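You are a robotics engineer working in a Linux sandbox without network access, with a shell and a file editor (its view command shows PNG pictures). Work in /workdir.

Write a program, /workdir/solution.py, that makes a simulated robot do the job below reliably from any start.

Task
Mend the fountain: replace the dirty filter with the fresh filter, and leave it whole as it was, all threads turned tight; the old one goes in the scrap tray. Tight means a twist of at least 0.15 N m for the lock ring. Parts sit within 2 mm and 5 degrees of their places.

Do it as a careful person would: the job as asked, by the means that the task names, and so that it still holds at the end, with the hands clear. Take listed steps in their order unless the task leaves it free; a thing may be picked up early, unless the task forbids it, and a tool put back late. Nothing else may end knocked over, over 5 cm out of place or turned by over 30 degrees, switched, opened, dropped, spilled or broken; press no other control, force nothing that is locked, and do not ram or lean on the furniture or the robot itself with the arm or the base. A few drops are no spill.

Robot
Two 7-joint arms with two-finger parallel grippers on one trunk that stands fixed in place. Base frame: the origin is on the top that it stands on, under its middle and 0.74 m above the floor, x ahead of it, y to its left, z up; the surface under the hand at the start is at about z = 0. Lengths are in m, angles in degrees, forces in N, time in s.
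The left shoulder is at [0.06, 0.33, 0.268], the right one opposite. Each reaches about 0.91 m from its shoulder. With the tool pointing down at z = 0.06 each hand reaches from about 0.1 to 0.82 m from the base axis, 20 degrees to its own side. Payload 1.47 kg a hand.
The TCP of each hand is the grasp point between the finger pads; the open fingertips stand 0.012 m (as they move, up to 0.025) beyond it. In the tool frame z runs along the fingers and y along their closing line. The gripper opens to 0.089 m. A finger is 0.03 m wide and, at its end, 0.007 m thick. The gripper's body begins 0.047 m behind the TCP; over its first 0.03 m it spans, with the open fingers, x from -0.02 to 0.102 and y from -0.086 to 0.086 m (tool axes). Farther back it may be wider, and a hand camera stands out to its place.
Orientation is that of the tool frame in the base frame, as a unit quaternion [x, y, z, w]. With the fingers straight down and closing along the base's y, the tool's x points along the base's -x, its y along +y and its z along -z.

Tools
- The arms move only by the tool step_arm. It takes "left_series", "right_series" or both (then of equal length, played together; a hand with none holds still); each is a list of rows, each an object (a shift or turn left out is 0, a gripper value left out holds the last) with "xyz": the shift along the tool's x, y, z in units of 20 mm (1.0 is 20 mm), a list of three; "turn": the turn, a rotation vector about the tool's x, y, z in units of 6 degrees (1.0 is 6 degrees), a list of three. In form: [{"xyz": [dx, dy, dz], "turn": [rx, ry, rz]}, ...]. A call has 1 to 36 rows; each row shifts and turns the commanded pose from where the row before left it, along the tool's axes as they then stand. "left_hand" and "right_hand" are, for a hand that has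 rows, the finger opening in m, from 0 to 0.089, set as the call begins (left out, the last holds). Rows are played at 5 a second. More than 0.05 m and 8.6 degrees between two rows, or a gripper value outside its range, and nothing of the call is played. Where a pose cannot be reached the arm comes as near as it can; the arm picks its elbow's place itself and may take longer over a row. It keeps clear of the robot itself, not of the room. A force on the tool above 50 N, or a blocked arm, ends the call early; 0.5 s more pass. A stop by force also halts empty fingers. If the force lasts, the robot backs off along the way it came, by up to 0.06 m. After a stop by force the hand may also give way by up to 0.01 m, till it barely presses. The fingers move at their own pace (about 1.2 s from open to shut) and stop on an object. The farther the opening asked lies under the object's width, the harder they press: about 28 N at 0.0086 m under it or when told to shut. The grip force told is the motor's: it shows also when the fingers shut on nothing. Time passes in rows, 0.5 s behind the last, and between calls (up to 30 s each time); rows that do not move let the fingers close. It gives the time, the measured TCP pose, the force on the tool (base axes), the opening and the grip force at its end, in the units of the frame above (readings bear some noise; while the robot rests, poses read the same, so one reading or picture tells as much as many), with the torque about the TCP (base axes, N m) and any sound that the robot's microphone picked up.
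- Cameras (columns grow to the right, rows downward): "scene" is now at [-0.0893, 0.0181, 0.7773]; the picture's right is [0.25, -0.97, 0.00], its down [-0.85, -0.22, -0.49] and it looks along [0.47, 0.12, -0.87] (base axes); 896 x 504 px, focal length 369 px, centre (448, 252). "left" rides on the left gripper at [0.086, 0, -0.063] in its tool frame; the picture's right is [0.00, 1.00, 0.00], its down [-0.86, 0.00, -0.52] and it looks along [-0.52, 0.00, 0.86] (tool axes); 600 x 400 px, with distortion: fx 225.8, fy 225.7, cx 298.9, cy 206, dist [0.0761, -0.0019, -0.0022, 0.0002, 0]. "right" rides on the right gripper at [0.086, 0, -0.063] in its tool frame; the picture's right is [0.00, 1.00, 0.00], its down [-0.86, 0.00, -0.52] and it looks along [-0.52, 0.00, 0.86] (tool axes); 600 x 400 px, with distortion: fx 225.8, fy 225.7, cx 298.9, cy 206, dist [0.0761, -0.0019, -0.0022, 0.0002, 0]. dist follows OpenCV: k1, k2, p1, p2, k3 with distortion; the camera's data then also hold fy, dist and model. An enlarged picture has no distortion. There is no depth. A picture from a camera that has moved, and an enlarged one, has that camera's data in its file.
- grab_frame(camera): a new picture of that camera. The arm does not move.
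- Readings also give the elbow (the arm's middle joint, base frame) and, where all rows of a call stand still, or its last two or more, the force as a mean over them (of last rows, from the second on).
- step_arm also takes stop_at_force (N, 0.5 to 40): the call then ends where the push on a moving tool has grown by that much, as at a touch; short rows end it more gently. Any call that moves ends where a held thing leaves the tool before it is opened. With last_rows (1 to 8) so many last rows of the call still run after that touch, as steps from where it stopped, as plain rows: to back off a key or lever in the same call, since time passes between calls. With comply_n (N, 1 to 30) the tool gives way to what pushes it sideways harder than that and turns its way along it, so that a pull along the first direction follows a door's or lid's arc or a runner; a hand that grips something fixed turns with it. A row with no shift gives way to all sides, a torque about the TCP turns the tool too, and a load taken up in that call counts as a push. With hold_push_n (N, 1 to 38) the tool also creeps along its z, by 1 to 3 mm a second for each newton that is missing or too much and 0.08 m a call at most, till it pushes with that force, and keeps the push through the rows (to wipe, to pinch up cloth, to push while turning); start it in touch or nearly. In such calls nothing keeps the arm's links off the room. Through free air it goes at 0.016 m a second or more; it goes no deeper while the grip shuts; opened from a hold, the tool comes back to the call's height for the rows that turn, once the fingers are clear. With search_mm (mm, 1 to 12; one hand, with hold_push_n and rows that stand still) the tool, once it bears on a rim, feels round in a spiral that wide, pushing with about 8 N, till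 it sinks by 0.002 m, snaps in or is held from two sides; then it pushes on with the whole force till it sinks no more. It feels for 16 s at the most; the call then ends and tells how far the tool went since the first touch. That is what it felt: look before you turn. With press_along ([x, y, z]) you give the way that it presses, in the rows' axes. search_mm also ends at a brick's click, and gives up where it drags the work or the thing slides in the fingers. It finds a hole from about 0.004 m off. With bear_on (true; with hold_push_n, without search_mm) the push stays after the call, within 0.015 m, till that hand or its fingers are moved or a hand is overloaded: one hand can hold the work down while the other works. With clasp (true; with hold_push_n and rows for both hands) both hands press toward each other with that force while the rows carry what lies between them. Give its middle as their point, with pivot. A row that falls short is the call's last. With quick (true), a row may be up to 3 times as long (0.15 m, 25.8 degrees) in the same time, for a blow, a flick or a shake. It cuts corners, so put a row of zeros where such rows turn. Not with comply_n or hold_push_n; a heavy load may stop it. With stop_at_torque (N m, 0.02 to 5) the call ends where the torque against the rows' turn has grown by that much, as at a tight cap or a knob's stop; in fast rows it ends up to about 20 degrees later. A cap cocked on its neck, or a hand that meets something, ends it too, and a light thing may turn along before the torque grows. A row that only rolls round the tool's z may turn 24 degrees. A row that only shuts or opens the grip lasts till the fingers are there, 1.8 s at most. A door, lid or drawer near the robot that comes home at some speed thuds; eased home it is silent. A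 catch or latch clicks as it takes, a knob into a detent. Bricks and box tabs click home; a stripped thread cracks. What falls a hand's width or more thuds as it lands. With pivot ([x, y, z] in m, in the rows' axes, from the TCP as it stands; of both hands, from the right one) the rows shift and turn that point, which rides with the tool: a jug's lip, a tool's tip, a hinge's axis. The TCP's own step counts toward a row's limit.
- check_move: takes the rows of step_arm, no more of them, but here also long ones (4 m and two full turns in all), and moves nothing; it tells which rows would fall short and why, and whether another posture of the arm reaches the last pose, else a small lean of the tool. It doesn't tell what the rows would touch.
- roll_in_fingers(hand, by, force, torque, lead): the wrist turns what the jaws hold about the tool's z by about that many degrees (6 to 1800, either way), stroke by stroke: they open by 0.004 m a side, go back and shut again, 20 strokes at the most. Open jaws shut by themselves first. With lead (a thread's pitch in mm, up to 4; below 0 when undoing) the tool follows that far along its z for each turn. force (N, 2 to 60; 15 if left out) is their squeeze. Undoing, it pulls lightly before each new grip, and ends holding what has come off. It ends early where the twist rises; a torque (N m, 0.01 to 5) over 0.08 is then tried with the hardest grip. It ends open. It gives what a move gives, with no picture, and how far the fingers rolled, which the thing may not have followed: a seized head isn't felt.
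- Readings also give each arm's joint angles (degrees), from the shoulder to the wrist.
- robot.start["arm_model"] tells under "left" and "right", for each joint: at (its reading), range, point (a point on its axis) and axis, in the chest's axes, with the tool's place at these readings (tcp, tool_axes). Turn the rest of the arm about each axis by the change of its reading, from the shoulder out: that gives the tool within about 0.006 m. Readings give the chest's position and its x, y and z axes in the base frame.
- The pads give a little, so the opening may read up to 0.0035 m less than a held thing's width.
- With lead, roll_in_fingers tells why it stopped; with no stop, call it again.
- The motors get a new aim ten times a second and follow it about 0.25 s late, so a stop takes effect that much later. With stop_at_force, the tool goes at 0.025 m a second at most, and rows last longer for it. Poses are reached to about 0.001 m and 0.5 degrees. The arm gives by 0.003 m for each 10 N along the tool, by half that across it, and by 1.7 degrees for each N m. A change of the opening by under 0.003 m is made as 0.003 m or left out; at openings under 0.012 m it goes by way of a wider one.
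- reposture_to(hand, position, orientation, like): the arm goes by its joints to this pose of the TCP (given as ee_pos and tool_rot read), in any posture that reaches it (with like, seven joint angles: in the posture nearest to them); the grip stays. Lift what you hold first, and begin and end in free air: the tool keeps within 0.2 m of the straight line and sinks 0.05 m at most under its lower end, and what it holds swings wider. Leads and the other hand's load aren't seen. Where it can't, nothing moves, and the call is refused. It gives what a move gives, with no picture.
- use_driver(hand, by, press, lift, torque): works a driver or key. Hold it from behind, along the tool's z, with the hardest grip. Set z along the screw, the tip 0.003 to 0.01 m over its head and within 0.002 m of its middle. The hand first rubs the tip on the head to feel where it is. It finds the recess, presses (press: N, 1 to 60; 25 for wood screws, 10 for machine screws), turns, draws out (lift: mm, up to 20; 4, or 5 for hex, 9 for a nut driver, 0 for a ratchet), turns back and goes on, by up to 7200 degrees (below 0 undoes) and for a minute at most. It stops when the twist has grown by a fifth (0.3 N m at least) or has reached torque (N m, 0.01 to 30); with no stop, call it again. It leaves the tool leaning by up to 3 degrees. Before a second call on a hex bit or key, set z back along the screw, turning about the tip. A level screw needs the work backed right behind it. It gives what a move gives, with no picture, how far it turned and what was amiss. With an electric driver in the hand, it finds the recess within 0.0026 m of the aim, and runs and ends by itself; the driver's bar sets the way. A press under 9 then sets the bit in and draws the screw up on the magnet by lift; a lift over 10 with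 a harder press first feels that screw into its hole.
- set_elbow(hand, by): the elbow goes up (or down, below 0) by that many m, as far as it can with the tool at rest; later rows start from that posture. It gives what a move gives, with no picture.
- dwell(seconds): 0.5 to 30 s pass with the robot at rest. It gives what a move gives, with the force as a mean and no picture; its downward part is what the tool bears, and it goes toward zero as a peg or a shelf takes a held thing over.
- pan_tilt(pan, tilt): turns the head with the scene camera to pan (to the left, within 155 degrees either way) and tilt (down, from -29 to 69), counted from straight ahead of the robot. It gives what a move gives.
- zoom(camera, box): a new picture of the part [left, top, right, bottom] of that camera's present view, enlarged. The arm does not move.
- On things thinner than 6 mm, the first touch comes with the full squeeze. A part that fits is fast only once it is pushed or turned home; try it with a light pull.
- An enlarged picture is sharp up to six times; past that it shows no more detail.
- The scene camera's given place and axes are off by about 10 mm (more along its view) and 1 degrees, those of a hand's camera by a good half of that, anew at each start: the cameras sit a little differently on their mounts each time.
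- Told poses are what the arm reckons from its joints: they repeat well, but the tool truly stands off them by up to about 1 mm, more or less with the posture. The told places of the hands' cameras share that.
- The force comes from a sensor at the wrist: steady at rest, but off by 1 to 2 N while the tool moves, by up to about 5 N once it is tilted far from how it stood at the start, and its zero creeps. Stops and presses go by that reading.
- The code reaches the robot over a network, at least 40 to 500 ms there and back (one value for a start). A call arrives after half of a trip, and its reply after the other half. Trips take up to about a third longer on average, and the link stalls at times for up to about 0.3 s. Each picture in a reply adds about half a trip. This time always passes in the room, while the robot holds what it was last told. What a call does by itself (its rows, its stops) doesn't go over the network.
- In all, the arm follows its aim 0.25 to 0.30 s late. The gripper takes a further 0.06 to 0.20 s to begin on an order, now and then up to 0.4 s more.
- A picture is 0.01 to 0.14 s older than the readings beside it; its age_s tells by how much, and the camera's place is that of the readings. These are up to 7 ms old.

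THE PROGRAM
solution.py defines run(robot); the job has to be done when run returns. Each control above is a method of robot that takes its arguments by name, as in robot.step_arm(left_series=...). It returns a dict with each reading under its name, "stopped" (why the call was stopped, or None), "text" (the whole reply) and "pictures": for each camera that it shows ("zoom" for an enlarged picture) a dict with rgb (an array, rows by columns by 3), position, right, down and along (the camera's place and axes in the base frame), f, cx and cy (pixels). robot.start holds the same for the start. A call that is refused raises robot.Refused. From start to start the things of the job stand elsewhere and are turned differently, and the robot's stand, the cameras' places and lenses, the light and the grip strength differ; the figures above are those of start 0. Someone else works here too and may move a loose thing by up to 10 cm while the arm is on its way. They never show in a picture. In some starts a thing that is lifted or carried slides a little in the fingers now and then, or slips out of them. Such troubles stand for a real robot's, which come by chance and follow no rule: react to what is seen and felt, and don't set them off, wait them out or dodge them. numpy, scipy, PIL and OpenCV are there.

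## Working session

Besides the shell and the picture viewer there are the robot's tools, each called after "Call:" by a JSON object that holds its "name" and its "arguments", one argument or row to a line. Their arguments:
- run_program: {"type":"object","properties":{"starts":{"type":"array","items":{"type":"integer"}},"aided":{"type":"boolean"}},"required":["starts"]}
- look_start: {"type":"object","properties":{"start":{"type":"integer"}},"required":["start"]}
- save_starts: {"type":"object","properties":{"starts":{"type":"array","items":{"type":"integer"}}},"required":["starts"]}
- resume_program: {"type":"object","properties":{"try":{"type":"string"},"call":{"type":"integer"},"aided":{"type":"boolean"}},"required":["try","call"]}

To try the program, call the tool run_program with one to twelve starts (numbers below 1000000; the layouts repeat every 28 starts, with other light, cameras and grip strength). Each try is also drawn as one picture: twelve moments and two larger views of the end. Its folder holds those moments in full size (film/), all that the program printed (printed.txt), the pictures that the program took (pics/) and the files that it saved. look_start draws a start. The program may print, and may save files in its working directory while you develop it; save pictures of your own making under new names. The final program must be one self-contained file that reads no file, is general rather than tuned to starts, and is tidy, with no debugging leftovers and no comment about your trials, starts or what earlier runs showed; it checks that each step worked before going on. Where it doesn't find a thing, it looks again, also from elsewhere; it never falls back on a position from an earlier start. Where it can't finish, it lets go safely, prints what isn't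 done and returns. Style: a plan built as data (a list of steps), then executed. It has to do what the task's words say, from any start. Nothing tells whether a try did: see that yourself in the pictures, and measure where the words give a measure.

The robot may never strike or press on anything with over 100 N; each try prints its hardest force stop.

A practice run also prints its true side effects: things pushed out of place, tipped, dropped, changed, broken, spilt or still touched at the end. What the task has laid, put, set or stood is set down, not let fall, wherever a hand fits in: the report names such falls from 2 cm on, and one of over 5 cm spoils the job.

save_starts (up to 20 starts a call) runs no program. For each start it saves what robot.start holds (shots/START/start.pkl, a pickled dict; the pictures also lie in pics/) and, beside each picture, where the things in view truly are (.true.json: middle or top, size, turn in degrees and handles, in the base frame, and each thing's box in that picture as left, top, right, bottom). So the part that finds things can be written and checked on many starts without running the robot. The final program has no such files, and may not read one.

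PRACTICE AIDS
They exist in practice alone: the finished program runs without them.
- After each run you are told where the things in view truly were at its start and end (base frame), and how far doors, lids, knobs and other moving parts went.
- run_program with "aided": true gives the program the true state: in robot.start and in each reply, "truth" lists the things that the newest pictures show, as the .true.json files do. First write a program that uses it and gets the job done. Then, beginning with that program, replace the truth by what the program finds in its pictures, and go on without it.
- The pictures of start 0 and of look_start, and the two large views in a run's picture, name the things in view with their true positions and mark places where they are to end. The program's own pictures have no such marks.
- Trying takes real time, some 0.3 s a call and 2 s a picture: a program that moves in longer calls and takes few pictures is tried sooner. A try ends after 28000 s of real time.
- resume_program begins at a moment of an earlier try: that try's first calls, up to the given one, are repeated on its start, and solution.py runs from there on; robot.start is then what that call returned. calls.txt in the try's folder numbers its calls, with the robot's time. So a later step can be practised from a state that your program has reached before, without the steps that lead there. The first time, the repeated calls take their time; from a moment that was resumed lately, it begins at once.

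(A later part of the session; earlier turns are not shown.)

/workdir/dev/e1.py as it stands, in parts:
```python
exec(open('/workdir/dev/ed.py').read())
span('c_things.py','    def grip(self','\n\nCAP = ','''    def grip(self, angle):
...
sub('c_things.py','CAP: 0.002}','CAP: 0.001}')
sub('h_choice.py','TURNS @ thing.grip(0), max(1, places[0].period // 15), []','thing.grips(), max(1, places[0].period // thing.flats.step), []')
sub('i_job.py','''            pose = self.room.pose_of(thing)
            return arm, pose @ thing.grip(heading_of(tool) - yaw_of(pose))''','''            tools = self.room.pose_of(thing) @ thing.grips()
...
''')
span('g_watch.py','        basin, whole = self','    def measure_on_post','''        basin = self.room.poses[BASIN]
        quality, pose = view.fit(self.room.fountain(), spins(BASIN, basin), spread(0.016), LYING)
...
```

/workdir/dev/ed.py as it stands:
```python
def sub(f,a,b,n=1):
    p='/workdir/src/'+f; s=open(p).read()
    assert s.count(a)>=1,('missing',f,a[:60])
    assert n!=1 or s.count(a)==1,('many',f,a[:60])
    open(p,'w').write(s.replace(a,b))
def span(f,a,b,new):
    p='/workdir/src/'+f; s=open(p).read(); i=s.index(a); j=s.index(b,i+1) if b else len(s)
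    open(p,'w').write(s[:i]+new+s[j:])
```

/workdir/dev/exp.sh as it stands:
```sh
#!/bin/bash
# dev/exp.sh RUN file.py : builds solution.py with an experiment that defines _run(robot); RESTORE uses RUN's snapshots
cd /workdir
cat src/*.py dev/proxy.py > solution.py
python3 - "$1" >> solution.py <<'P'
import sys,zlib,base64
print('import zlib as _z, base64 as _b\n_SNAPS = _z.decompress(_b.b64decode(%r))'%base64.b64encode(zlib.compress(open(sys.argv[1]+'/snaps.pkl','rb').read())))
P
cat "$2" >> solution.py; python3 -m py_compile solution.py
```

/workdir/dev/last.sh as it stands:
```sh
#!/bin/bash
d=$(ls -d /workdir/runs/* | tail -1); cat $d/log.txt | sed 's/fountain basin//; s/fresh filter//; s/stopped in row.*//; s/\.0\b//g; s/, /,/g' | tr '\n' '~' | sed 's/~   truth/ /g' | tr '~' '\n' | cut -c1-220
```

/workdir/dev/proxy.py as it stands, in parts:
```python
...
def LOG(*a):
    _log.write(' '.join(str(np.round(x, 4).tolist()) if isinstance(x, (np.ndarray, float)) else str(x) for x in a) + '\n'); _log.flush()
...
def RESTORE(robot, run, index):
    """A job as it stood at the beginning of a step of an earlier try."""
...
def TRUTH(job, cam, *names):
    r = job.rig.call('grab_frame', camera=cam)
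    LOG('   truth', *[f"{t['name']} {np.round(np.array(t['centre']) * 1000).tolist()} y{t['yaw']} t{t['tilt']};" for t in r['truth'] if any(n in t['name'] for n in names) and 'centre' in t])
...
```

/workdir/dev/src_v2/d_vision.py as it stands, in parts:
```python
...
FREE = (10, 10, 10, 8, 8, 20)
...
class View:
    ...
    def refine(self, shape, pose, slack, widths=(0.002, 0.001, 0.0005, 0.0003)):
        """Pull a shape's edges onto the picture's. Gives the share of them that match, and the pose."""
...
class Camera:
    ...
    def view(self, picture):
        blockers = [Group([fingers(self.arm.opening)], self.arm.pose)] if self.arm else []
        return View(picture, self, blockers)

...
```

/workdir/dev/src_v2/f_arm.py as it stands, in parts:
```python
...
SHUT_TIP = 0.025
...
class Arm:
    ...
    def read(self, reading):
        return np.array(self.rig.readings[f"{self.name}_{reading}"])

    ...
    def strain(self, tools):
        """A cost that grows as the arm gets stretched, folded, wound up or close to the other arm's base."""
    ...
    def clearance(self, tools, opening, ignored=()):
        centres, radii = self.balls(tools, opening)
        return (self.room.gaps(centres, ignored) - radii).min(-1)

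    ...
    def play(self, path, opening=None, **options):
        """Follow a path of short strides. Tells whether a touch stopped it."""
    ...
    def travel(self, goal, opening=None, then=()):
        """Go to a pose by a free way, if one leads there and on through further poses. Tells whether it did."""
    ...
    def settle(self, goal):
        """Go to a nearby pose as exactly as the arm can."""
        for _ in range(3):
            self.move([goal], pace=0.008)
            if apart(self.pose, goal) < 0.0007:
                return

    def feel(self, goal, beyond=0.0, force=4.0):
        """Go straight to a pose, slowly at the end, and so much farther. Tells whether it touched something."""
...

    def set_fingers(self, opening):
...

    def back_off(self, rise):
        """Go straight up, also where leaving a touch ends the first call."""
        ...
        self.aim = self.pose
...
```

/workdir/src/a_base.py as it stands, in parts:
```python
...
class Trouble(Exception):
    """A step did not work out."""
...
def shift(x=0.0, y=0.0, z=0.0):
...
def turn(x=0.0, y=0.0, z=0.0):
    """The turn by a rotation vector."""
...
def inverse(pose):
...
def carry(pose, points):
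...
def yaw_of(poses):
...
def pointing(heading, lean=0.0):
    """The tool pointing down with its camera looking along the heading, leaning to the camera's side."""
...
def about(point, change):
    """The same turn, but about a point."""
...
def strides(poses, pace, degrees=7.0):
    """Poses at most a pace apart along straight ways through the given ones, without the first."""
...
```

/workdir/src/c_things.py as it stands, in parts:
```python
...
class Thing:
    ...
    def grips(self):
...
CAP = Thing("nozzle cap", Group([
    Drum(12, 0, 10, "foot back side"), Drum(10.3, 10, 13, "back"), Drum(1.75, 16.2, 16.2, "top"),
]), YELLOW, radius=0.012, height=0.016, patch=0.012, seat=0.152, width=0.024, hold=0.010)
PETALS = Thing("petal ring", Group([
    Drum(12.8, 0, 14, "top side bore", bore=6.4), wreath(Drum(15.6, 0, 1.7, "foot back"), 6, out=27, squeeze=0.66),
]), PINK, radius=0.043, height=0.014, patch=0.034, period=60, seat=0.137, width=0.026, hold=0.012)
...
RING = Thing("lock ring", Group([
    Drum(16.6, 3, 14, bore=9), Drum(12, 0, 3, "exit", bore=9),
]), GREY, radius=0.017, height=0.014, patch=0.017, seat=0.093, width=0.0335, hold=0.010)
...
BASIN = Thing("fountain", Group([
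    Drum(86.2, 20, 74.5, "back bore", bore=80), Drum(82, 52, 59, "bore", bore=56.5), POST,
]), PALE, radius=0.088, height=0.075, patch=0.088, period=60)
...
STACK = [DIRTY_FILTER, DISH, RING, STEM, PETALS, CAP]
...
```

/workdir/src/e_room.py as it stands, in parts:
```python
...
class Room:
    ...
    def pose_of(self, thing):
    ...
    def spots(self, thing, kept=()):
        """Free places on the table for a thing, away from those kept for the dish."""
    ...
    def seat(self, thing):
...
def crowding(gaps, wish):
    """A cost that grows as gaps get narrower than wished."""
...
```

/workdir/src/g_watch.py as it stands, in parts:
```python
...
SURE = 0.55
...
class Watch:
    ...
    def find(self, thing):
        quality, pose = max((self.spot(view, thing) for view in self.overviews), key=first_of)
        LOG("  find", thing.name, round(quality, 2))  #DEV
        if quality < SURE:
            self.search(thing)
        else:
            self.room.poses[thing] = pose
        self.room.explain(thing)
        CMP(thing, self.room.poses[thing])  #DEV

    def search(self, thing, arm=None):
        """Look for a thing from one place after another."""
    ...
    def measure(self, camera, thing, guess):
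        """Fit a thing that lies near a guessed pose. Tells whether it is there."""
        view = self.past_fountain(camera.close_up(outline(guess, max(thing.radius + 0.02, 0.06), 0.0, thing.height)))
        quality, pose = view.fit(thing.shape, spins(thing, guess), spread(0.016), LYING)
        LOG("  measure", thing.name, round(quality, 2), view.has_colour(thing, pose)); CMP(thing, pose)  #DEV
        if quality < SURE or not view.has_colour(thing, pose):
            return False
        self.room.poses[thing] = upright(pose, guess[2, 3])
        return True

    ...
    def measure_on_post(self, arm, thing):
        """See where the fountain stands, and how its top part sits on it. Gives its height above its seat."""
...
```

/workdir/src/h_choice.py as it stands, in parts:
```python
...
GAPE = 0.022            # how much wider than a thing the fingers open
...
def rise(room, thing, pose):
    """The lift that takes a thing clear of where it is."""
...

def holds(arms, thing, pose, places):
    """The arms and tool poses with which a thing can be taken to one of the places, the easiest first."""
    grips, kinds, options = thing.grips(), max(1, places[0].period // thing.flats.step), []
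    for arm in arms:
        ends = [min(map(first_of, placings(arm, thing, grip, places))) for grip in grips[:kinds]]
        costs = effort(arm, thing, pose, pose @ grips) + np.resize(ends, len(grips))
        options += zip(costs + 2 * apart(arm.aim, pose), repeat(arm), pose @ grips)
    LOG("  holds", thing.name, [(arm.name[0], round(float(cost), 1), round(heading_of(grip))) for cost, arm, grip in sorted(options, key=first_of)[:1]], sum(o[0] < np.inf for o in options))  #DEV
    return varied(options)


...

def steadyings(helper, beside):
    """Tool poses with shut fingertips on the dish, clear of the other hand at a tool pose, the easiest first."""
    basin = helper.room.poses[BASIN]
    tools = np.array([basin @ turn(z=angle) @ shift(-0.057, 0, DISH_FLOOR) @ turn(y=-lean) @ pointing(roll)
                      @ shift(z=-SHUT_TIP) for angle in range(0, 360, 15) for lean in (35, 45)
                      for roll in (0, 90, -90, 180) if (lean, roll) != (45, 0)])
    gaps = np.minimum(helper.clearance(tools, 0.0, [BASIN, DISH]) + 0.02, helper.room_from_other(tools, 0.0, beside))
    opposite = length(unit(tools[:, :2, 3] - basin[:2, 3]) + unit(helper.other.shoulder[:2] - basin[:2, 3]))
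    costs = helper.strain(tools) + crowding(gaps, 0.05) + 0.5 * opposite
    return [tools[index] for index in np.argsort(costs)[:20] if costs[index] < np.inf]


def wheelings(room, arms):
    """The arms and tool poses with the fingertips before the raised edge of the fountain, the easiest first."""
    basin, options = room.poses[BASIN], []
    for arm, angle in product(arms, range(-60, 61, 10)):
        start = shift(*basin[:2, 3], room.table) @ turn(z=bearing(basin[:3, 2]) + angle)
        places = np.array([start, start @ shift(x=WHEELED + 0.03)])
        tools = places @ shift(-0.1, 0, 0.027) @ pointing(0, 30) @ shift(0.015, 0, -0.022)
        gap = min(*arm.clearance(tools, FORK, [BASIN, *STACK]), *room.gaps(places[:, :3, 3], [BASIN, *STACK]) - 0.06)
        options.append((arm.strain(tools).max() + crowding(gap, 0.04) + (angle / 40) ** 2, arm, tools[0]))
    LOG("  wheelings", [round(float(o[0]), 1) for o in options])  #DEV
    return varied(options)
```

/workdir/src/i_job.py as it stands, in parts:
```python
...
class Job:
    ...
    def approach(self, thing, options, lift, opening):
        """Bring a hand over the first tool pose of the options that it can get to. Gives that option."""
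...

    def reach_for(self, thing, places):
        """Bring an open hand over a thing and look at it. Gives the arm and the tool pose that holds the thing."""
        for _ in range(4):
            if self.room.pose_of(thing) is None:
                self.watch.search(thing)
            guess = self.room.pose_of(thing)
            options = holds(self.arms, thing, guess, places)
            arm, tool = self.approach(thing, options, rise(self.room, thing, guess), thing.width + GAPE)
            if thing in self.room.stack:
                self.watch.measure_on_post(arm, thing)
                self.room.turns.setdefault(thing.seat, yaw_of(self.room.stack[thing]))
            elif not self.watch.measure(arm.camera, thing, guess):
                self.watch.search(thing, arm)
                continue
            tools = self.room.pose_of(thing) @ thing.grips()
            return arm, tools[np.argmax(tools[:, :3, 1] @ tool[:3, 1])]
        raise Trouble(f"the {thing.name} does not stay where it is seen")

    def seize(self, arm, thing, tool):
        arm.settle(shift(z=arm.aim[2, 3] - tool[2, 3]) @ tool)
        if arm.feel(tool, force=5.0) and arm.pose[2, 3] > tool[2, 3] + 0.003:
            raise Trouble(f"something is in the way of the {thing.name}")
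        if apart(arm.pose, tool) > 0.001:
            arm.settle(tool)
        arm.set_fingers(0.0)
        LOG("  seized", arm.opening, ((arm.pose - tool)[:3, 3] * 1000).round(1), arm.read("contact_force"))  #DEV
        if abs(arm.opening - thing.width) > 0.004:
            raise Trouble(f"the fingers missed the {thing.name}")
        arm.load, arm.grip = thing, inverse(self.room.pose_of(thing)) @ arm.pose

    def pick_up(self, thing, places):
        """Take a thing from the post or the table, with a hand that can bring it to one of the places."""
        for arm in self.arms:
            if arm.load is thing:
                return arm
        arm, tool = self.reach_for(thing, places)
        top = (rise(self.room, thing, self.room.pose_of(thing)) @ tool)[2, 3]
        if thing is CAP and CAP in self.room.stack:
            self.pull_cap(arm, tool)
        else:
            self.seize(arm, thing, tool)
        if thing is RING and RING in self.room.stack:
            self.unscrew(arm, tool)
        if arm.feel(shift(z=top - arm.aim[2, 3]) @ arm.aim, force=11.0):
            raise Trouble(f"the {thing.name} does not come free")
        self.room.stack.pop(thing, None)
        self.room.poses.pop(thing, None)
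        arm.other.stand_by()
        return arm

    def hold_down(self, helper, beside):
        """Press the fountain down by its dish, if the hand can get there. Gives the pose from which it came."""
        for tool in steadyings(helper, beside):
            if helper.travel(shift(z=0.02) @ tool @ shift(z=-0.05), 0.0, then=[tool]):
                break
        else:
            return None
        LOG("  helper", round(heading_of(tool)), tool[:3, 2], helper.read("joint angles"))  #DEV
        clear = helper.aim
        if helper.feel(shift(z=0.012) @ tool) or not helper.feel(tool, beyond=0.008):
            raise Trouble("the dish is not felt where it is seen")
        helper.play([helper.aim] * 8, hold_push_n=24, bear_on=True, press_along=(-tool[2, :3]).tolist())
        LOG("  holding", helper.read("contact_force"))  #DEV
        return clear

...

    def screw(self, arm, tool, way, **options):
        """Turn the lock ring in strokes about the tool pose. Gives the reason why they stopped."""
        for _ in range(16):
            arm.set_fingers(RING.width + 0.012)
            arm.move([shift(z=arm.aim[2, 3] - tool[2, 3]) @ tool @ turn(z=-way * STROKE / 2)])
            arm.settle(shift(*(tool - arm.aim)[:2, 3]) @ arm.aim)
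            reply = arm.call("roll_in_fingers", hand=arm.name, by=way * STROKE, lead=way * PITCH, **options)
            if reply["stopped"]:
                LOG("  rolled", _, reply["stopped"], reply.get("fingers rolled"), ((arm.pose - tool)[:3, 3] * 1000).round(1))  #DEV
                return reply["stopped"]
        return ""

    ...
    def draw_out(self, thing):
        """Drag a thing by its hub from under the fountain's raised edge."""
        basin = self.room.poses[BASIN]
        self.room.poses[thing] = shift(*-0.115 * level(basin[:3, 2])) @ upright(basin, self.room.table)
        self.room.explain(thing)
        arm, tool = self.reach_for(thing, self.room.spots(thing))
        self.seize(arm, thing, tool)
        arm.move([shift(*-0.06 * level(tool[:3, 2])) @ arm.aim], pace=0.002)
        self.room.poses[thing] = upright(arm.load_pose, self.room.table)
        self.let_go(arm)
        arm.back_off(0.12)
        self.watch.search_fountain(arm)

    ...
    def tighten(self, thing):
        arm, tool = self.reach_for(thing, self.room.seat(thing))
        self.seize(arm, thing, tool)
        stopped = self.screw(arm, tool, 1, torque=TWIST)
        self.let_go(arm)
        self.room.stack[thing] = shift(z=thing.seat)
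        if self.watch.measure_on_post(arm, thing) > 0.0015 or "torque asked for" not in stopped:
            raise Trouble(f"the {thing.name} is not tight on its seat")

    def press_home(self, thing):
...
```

```bash
cd /workdir && cat > dev/x.py <<'E'
def _run(robot):
    job = RESTORE(robot, None, 5); room = job.room; helper, arm = job.arms
    for lean, a in ((45, 15), (45, 16.5), (45, 20), (45, 22), (45, 24), (55, 12), (55, 14), (55, 17), (55, 20)):
        petals = room.pose_of(PETALS)
        frames = np.array([petals @ turn(z=a) for a in range(30, 360, 60)])
        tools = frames @ shift(a / 1000, 0, 0.002) @ pointing(0, -lean) @ shift(0.015, 0, -SHUT_TIP)
        costs = arm.strain(tools) + crowding(arm.clearance(tools, 0.036, [BASIN, *STACK]), 0.04)
        tool, frame = tools[costs.argmin()], frames[costs.argmin()]
        arm.travel(shift(z=0.04) @ tool, 0.034, then=[tool]); arm.settle(shift(z=0.015) @ tool)
        t = arm.feel(tool, beyond=0.006, force=2.0); off = (inverse(frame) @ (arm.pose - tool))[:3, 3] * 1000
        arm.set_fingers(0.0); w = arm.opening; start = arm.aim; job.rig.heard = ''
        for k in range(1, 5):
            arm.play(strides([arm.aim, about(carry(frame, (a / 1000, 0, 0.0225)), turn(*3 * k * frame[:3, 1])) @ start], 0.0015, 1.0))
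            if 'pop' in job.rig.heard: break
        LOG('RES', lean, a, t, off.round(1), w, arm.opening, k, job.rig.heard, arm.read('contact_force'))
        arm.play(strides([arm.aim, start], 0.0015, 1.5)); arm.set_fingers(0.04); arm.back_off(0.04); TRUTH(job, 'right', 'cap', 'petal')
        if 'pop' in job.rig.heard: job.press_home(CAP)
        job.watch.measure_on_post(arm, PETALS)
E
dev/exp.sh runs/027_start10 dev/x.py
```

```text
(no output)
```

Call:
{"name": "resume_program", "arguments": {
  "try": "027_start10",
  "call": 64,
  "aided": true
}}

```text
start 10: the program ran to its end; ended at 540 s after 185 calls; force stops 0; side effects: none; picture: runs/030_start10/film.png
truly, at the start (base frame, m): fountain basin middle [0.158, -0.599, 0.093], turned -93.0 degrees; drinking dish middle [0.158, -0.598, 0.094], turned -93.0 degrees; fresh filter middle [0.145, -0.658, 0.01], turned -47.0 degrees; flower stem middle [0.16, -0.589, 0.134], turned -93.0 degrees; petal ring middle [0.161, -0.584, 0.155], turned -92.0 degrees; lock ring middle [0.159, -0.594, 0.112], turned -93.0 degrees; nozzle cap middle [0.162, -0.582, 0.171], turned -93.0 degrees; scrap top [-0.092, -0.14, 0.003], turned -57.0 degrees; fountain leaflet middle [0.255, -0.176, 0.131], turned -49.0 degrees; clay flowerpot middle [0.119, 0.114, 0.062], turned -57.0 degrees; steel cat dish middle [0.387, -0.783, 0.02], turned -57.0 degrees
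truly, at the end (base frame, m): fountain basin middle [0.169, -0.542, 0.079], turned -94.0 degrees; drinking dish middle [0.169, -0.542, 0.08], turned -94.0 degrees; fresh filter middle [0.114, -0.708, 0.01], turned -47.0 degrees; flower stem middle [0.169, -0.542, 0.121], turned -95.0 degrees; petal ring middle [0.17, -0.542, 0.143], turned -93.0 degrees; lock ring middle [0.169, -0.542, 0.099], turned -95.0 degrees; nozzle cap middle [0.169, -0.542, 0.159], turned -44.0 degrees; scrap top [-0.092, -0.14, 0.003], turned -57.0 degrees; steel cat dish middle [0.387, -0.783, 0.02], turned -57.0 degrees; fountain leaflet middle [0.255, -0.176, 0.131], turned -49.0 degrees; steel cat dish middle [0.53, -0.525, 0.02], turned -57.0 degrees
```

```bash
cd /workdir && dev/last.sh | grep "RES\|Trouble\|pressed\|on post petal"
```

```text
RES 45 15 True [0.3,0.4,-0.2] 0.0237 0.0237 2 pop [-0.7,0.9,3.8]  petal ring [169,-541,143] y-98 t0; nozzle cap [169,-542,160] y-94 t0;
  pressed 20 pop [0.3,-1.3,0.8] [-0.1,-0.1,2.1] 
  pressed 28 popsnap [-0.1,-0.8,-0.4] [0.5,0,1.7] 
  on post petal ring 0.8 True [0.6,0.4,0.3] 0.2
RES 45 16.5 True [0.4,0.5,-0.8] 0.0239 0.0239 1 pop [-1.3,1,3.7]  petal ring [169,-541,143] y-99 t0; nozzle cap [169,-542,160] y-93 t0;
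  pressed 20 popsnap [-0.1,-0.6,-0.4] [0.2,0,0] 
  on post petal ring 0.82 True [0.4,-0.3,0.5] 0.4
RES 45 20 True [-0.8,-0.3,-0.4] 0.0239 0.0237 1 pop [-0.4,-2.2,3.1]  petal ring [168,-542,143] y-99 t0; nozzle cap [169,-542,160] y-93 t0;
  pressed 20 popsnap [-0,-0.6,-0.2] [0.5,-0.4,0] 
  on post petal ring 0.78 True [-0.1,-0,-0.1] 0.1
RES 45 22 True [-0.1,-0.3,-0.6] 0.0232 0.0228 1 pop [0.2,-2.1,3.9]  petal ring [168,-542,143] y-99 t0; nozzle cap [169,-542,160] y-93 t0;
  pressed 20 popsnap [0.1,-0.7,0.2] [-0.3,0.1,0.2] 
  on post petal ring 0.77 True [-0.1,-0.1,-0.1] 0.2
RES 45 24 True [0.1,0.5,-0.9] 0.0216 0 1 pop [6.6,2.8,2.8]  petal ring [168,-542,143] y-98 t0; nozzle cap [169,-542,160] y-49 t0;
  pressed 20 pop [0.2,-0.7,0.7] [-0.2,0.2,2.5] 
  pressed 28 popsnap [0.4,-0.7,-0.5] [0,0.7,3.4] 
  on post petal ring 0.78 True [-0.1,-0.2,0.4] 0.3
RES 55 12 True [0.2,-0.5,-0.5] 0.0237 0.0237 1 pop [-1.9,0.9,3.7]  petal ring [169,-541,143] y-99 t0; nozzle cap [169,-542,160] y-49 t0;
  pressed 20 pop [-0.4,-0.8,0.6] [-0.5,0.6,3] 
  pressed 28 popsnap [-0.1,-1.2,-0.4] [-0.3,0.6,1.8] 
  on post petal ring 0.78 True [0.2,0.1,0] 0.2
RES 55 14 True [0.1,-0.4,-0.7] 0.0237 0.0237 2 pop [-1.5,2.3,3.1]  petal ring [169,-541,143] y-99 t0; nozzle cap [169,-542,160] y-49 t0;
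  pressed 20 pop [0.2,-0.9,0.7] [0.2,-0.4,2.7] 
  pressed 28 popsnap [0,-0.8,-0.6] [0.9,0.2,1.4] 
  on post petal ring 0.79 True [0.2,0.1,-0.1] 0.2
RES 55 17 True [0.5,-0.4,-0.4] 0.0228 0.0223 2 pop [-1.9,0.7,4.2]  petal ring [169,-542,143] y-99 t0; nozzle cap [169,-542,160] y-49 t0;
  pressed 20 pop [0,-1.3,0.8] [0.2,0.4,2.9] 
  pressed 28 popsnap [-0.1,-1,-0.3] [0.7,0,1.8] 
  on post petal ring 0.8 True [0.3,-0.3,0.5] 0.4
RES 55 20 True [0.3,0.4,-0.8] 0.0207 0 4  [-7,-3.3,4]  petal ring [170,-542,143] y-93 t0; nozzle cap [169,-542,159] y-44 t0;
  on post petal ring 0.8 True [0.4,0.4,-0.7] 0.4
```

```bash
cd /workdir
python3 - <<'E'
exec(open('dev/ed.py').read())
span('h_choice.py','def steadyings(','def wheelings','')
sub('h_choice.py','range(-60, 61, 10)','range(-20, 21, 5)')
sub('h_choice.py','(angle / 40) ** 2','(angle / 10) ** 2')
sub('h_choice.py','''def holds(arms, thing, pose, places):''','''def holds(arms, thing, pose, grips, places):''')
sub('h_choice.py','''    grips, kinds, options = thing.grips(), max(1, places[0].period // thing.flats.step), []''','''    kinds, options = max(1, len(grips) * places[0].period // 360), []''')
span('i_job.py','    def reach_for(','    def seize','''    def reach_for(self, thing, places, grips):
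        """Bring an open hand over a thing and look at it. Gives the arm and the tool pose that holds the thing."""
        for _ in range(4):
            if self.room.pose_of(thing) is None:
                self.watch.search(thing)
            guess = self.room.pose_of(thing)
            options = holds(self.arms, thing, guess, grips, places)
            arm, tool = self.approach(thing, options, rise(self.room, thing, guess), thing.width + GAPE)
            if thing in self.room.stack:
                self.watch.measure_on_post(arm, thing)
                self.room.turns.setdefault(thing.seat, yaw_of(self.room.stack[thing]))
            elif not self.watch.measure(arm.camera, thing, guess):
                self.watch.search(thing, arm)
                continue
            tools = self.room.pose_of(thing) @ grips
            return arm, tools[np.argmax(tools[:, :3, 1] @ tool[:3, 1])]
        raise Trouble(f"the {thing.name} does not stay where it is seen")

''')
span('i_job.py','''        arm, tool = self.reach_for(thing, places)''','        if thing is RING and','''        if thing is CAP and CAP in self.room.stack:
            self.pry_cap()
        arm, tool = self.reach_for(thing, places, thing.grips())
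        top = (rise(self.room, thing, self.room.pose_of(thing)) @ tool)[2, 3]
        self.seize(arm, thing, tool)
''')
span('i_job.py','    def hold_down(','    def screw','''    def pry_cap(self):
        """Lever the cap loose, with one corner of the fingertips holding it and the other bearing on the petals."""
        arm, tool = self.reach_for(PETALS, self.room.seat(PETALS), PRYING)
        arm.settle(shift(z=arm.aim[2, 3] - tool[2, 3]) @ tool)
        if not arm.feel(tool, beyond=0.005, force=2.0) or arm.pose[2, 3] > tool[2, 3] + 0.003:
            raise Trouble("the petals are not felt where they are seen")
        arm.set_fingers(0.0)
        start, pops = arm.aim, self.rig.heard.count("pop")
        pivot = carry(start, (-0.015, 0, SHUT_TIP)) + (0, 0, 0.02)
        for angle in (3, 6, 9, 12, 15):
            arm.play(strides([arm.aim, about(pivot, turn(*angle * start[:3, 1])) @ start], 0.0015, 1.0))
            if self.rig.heard.count("pop") > pops:
                break
        LOG("  pried", angle, arm.opening, ((start - tool)[:3, 3] * 1000).round(1))  #DEV
        arm.play(strides([arm.aim, start], 0.0015, 1.5))
        arm.set_fingers(CAP.width + GAPE)
        arm.back_off(0.05)

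''')
sub('i_job.py','self.reach_for(thing, self.room.spots(thing))','self.reach_for(thing, self.room.spots(thing), thing.grips())')
sub('i_job.py','self.reach_for(thing, self.room.seat(thing))','self.reach_for(thing, self.room.seat(thing), thing.grips())',0)
sub('g_watch.py','''        LOG("  measure", thing''','''        if quality < SURE:
            quality, pose = view.refine(thing.shape, pose, FREE)
        LOG("  measure", thing''')
E
./build.sh dev
```

```text
1513 solution.py
```

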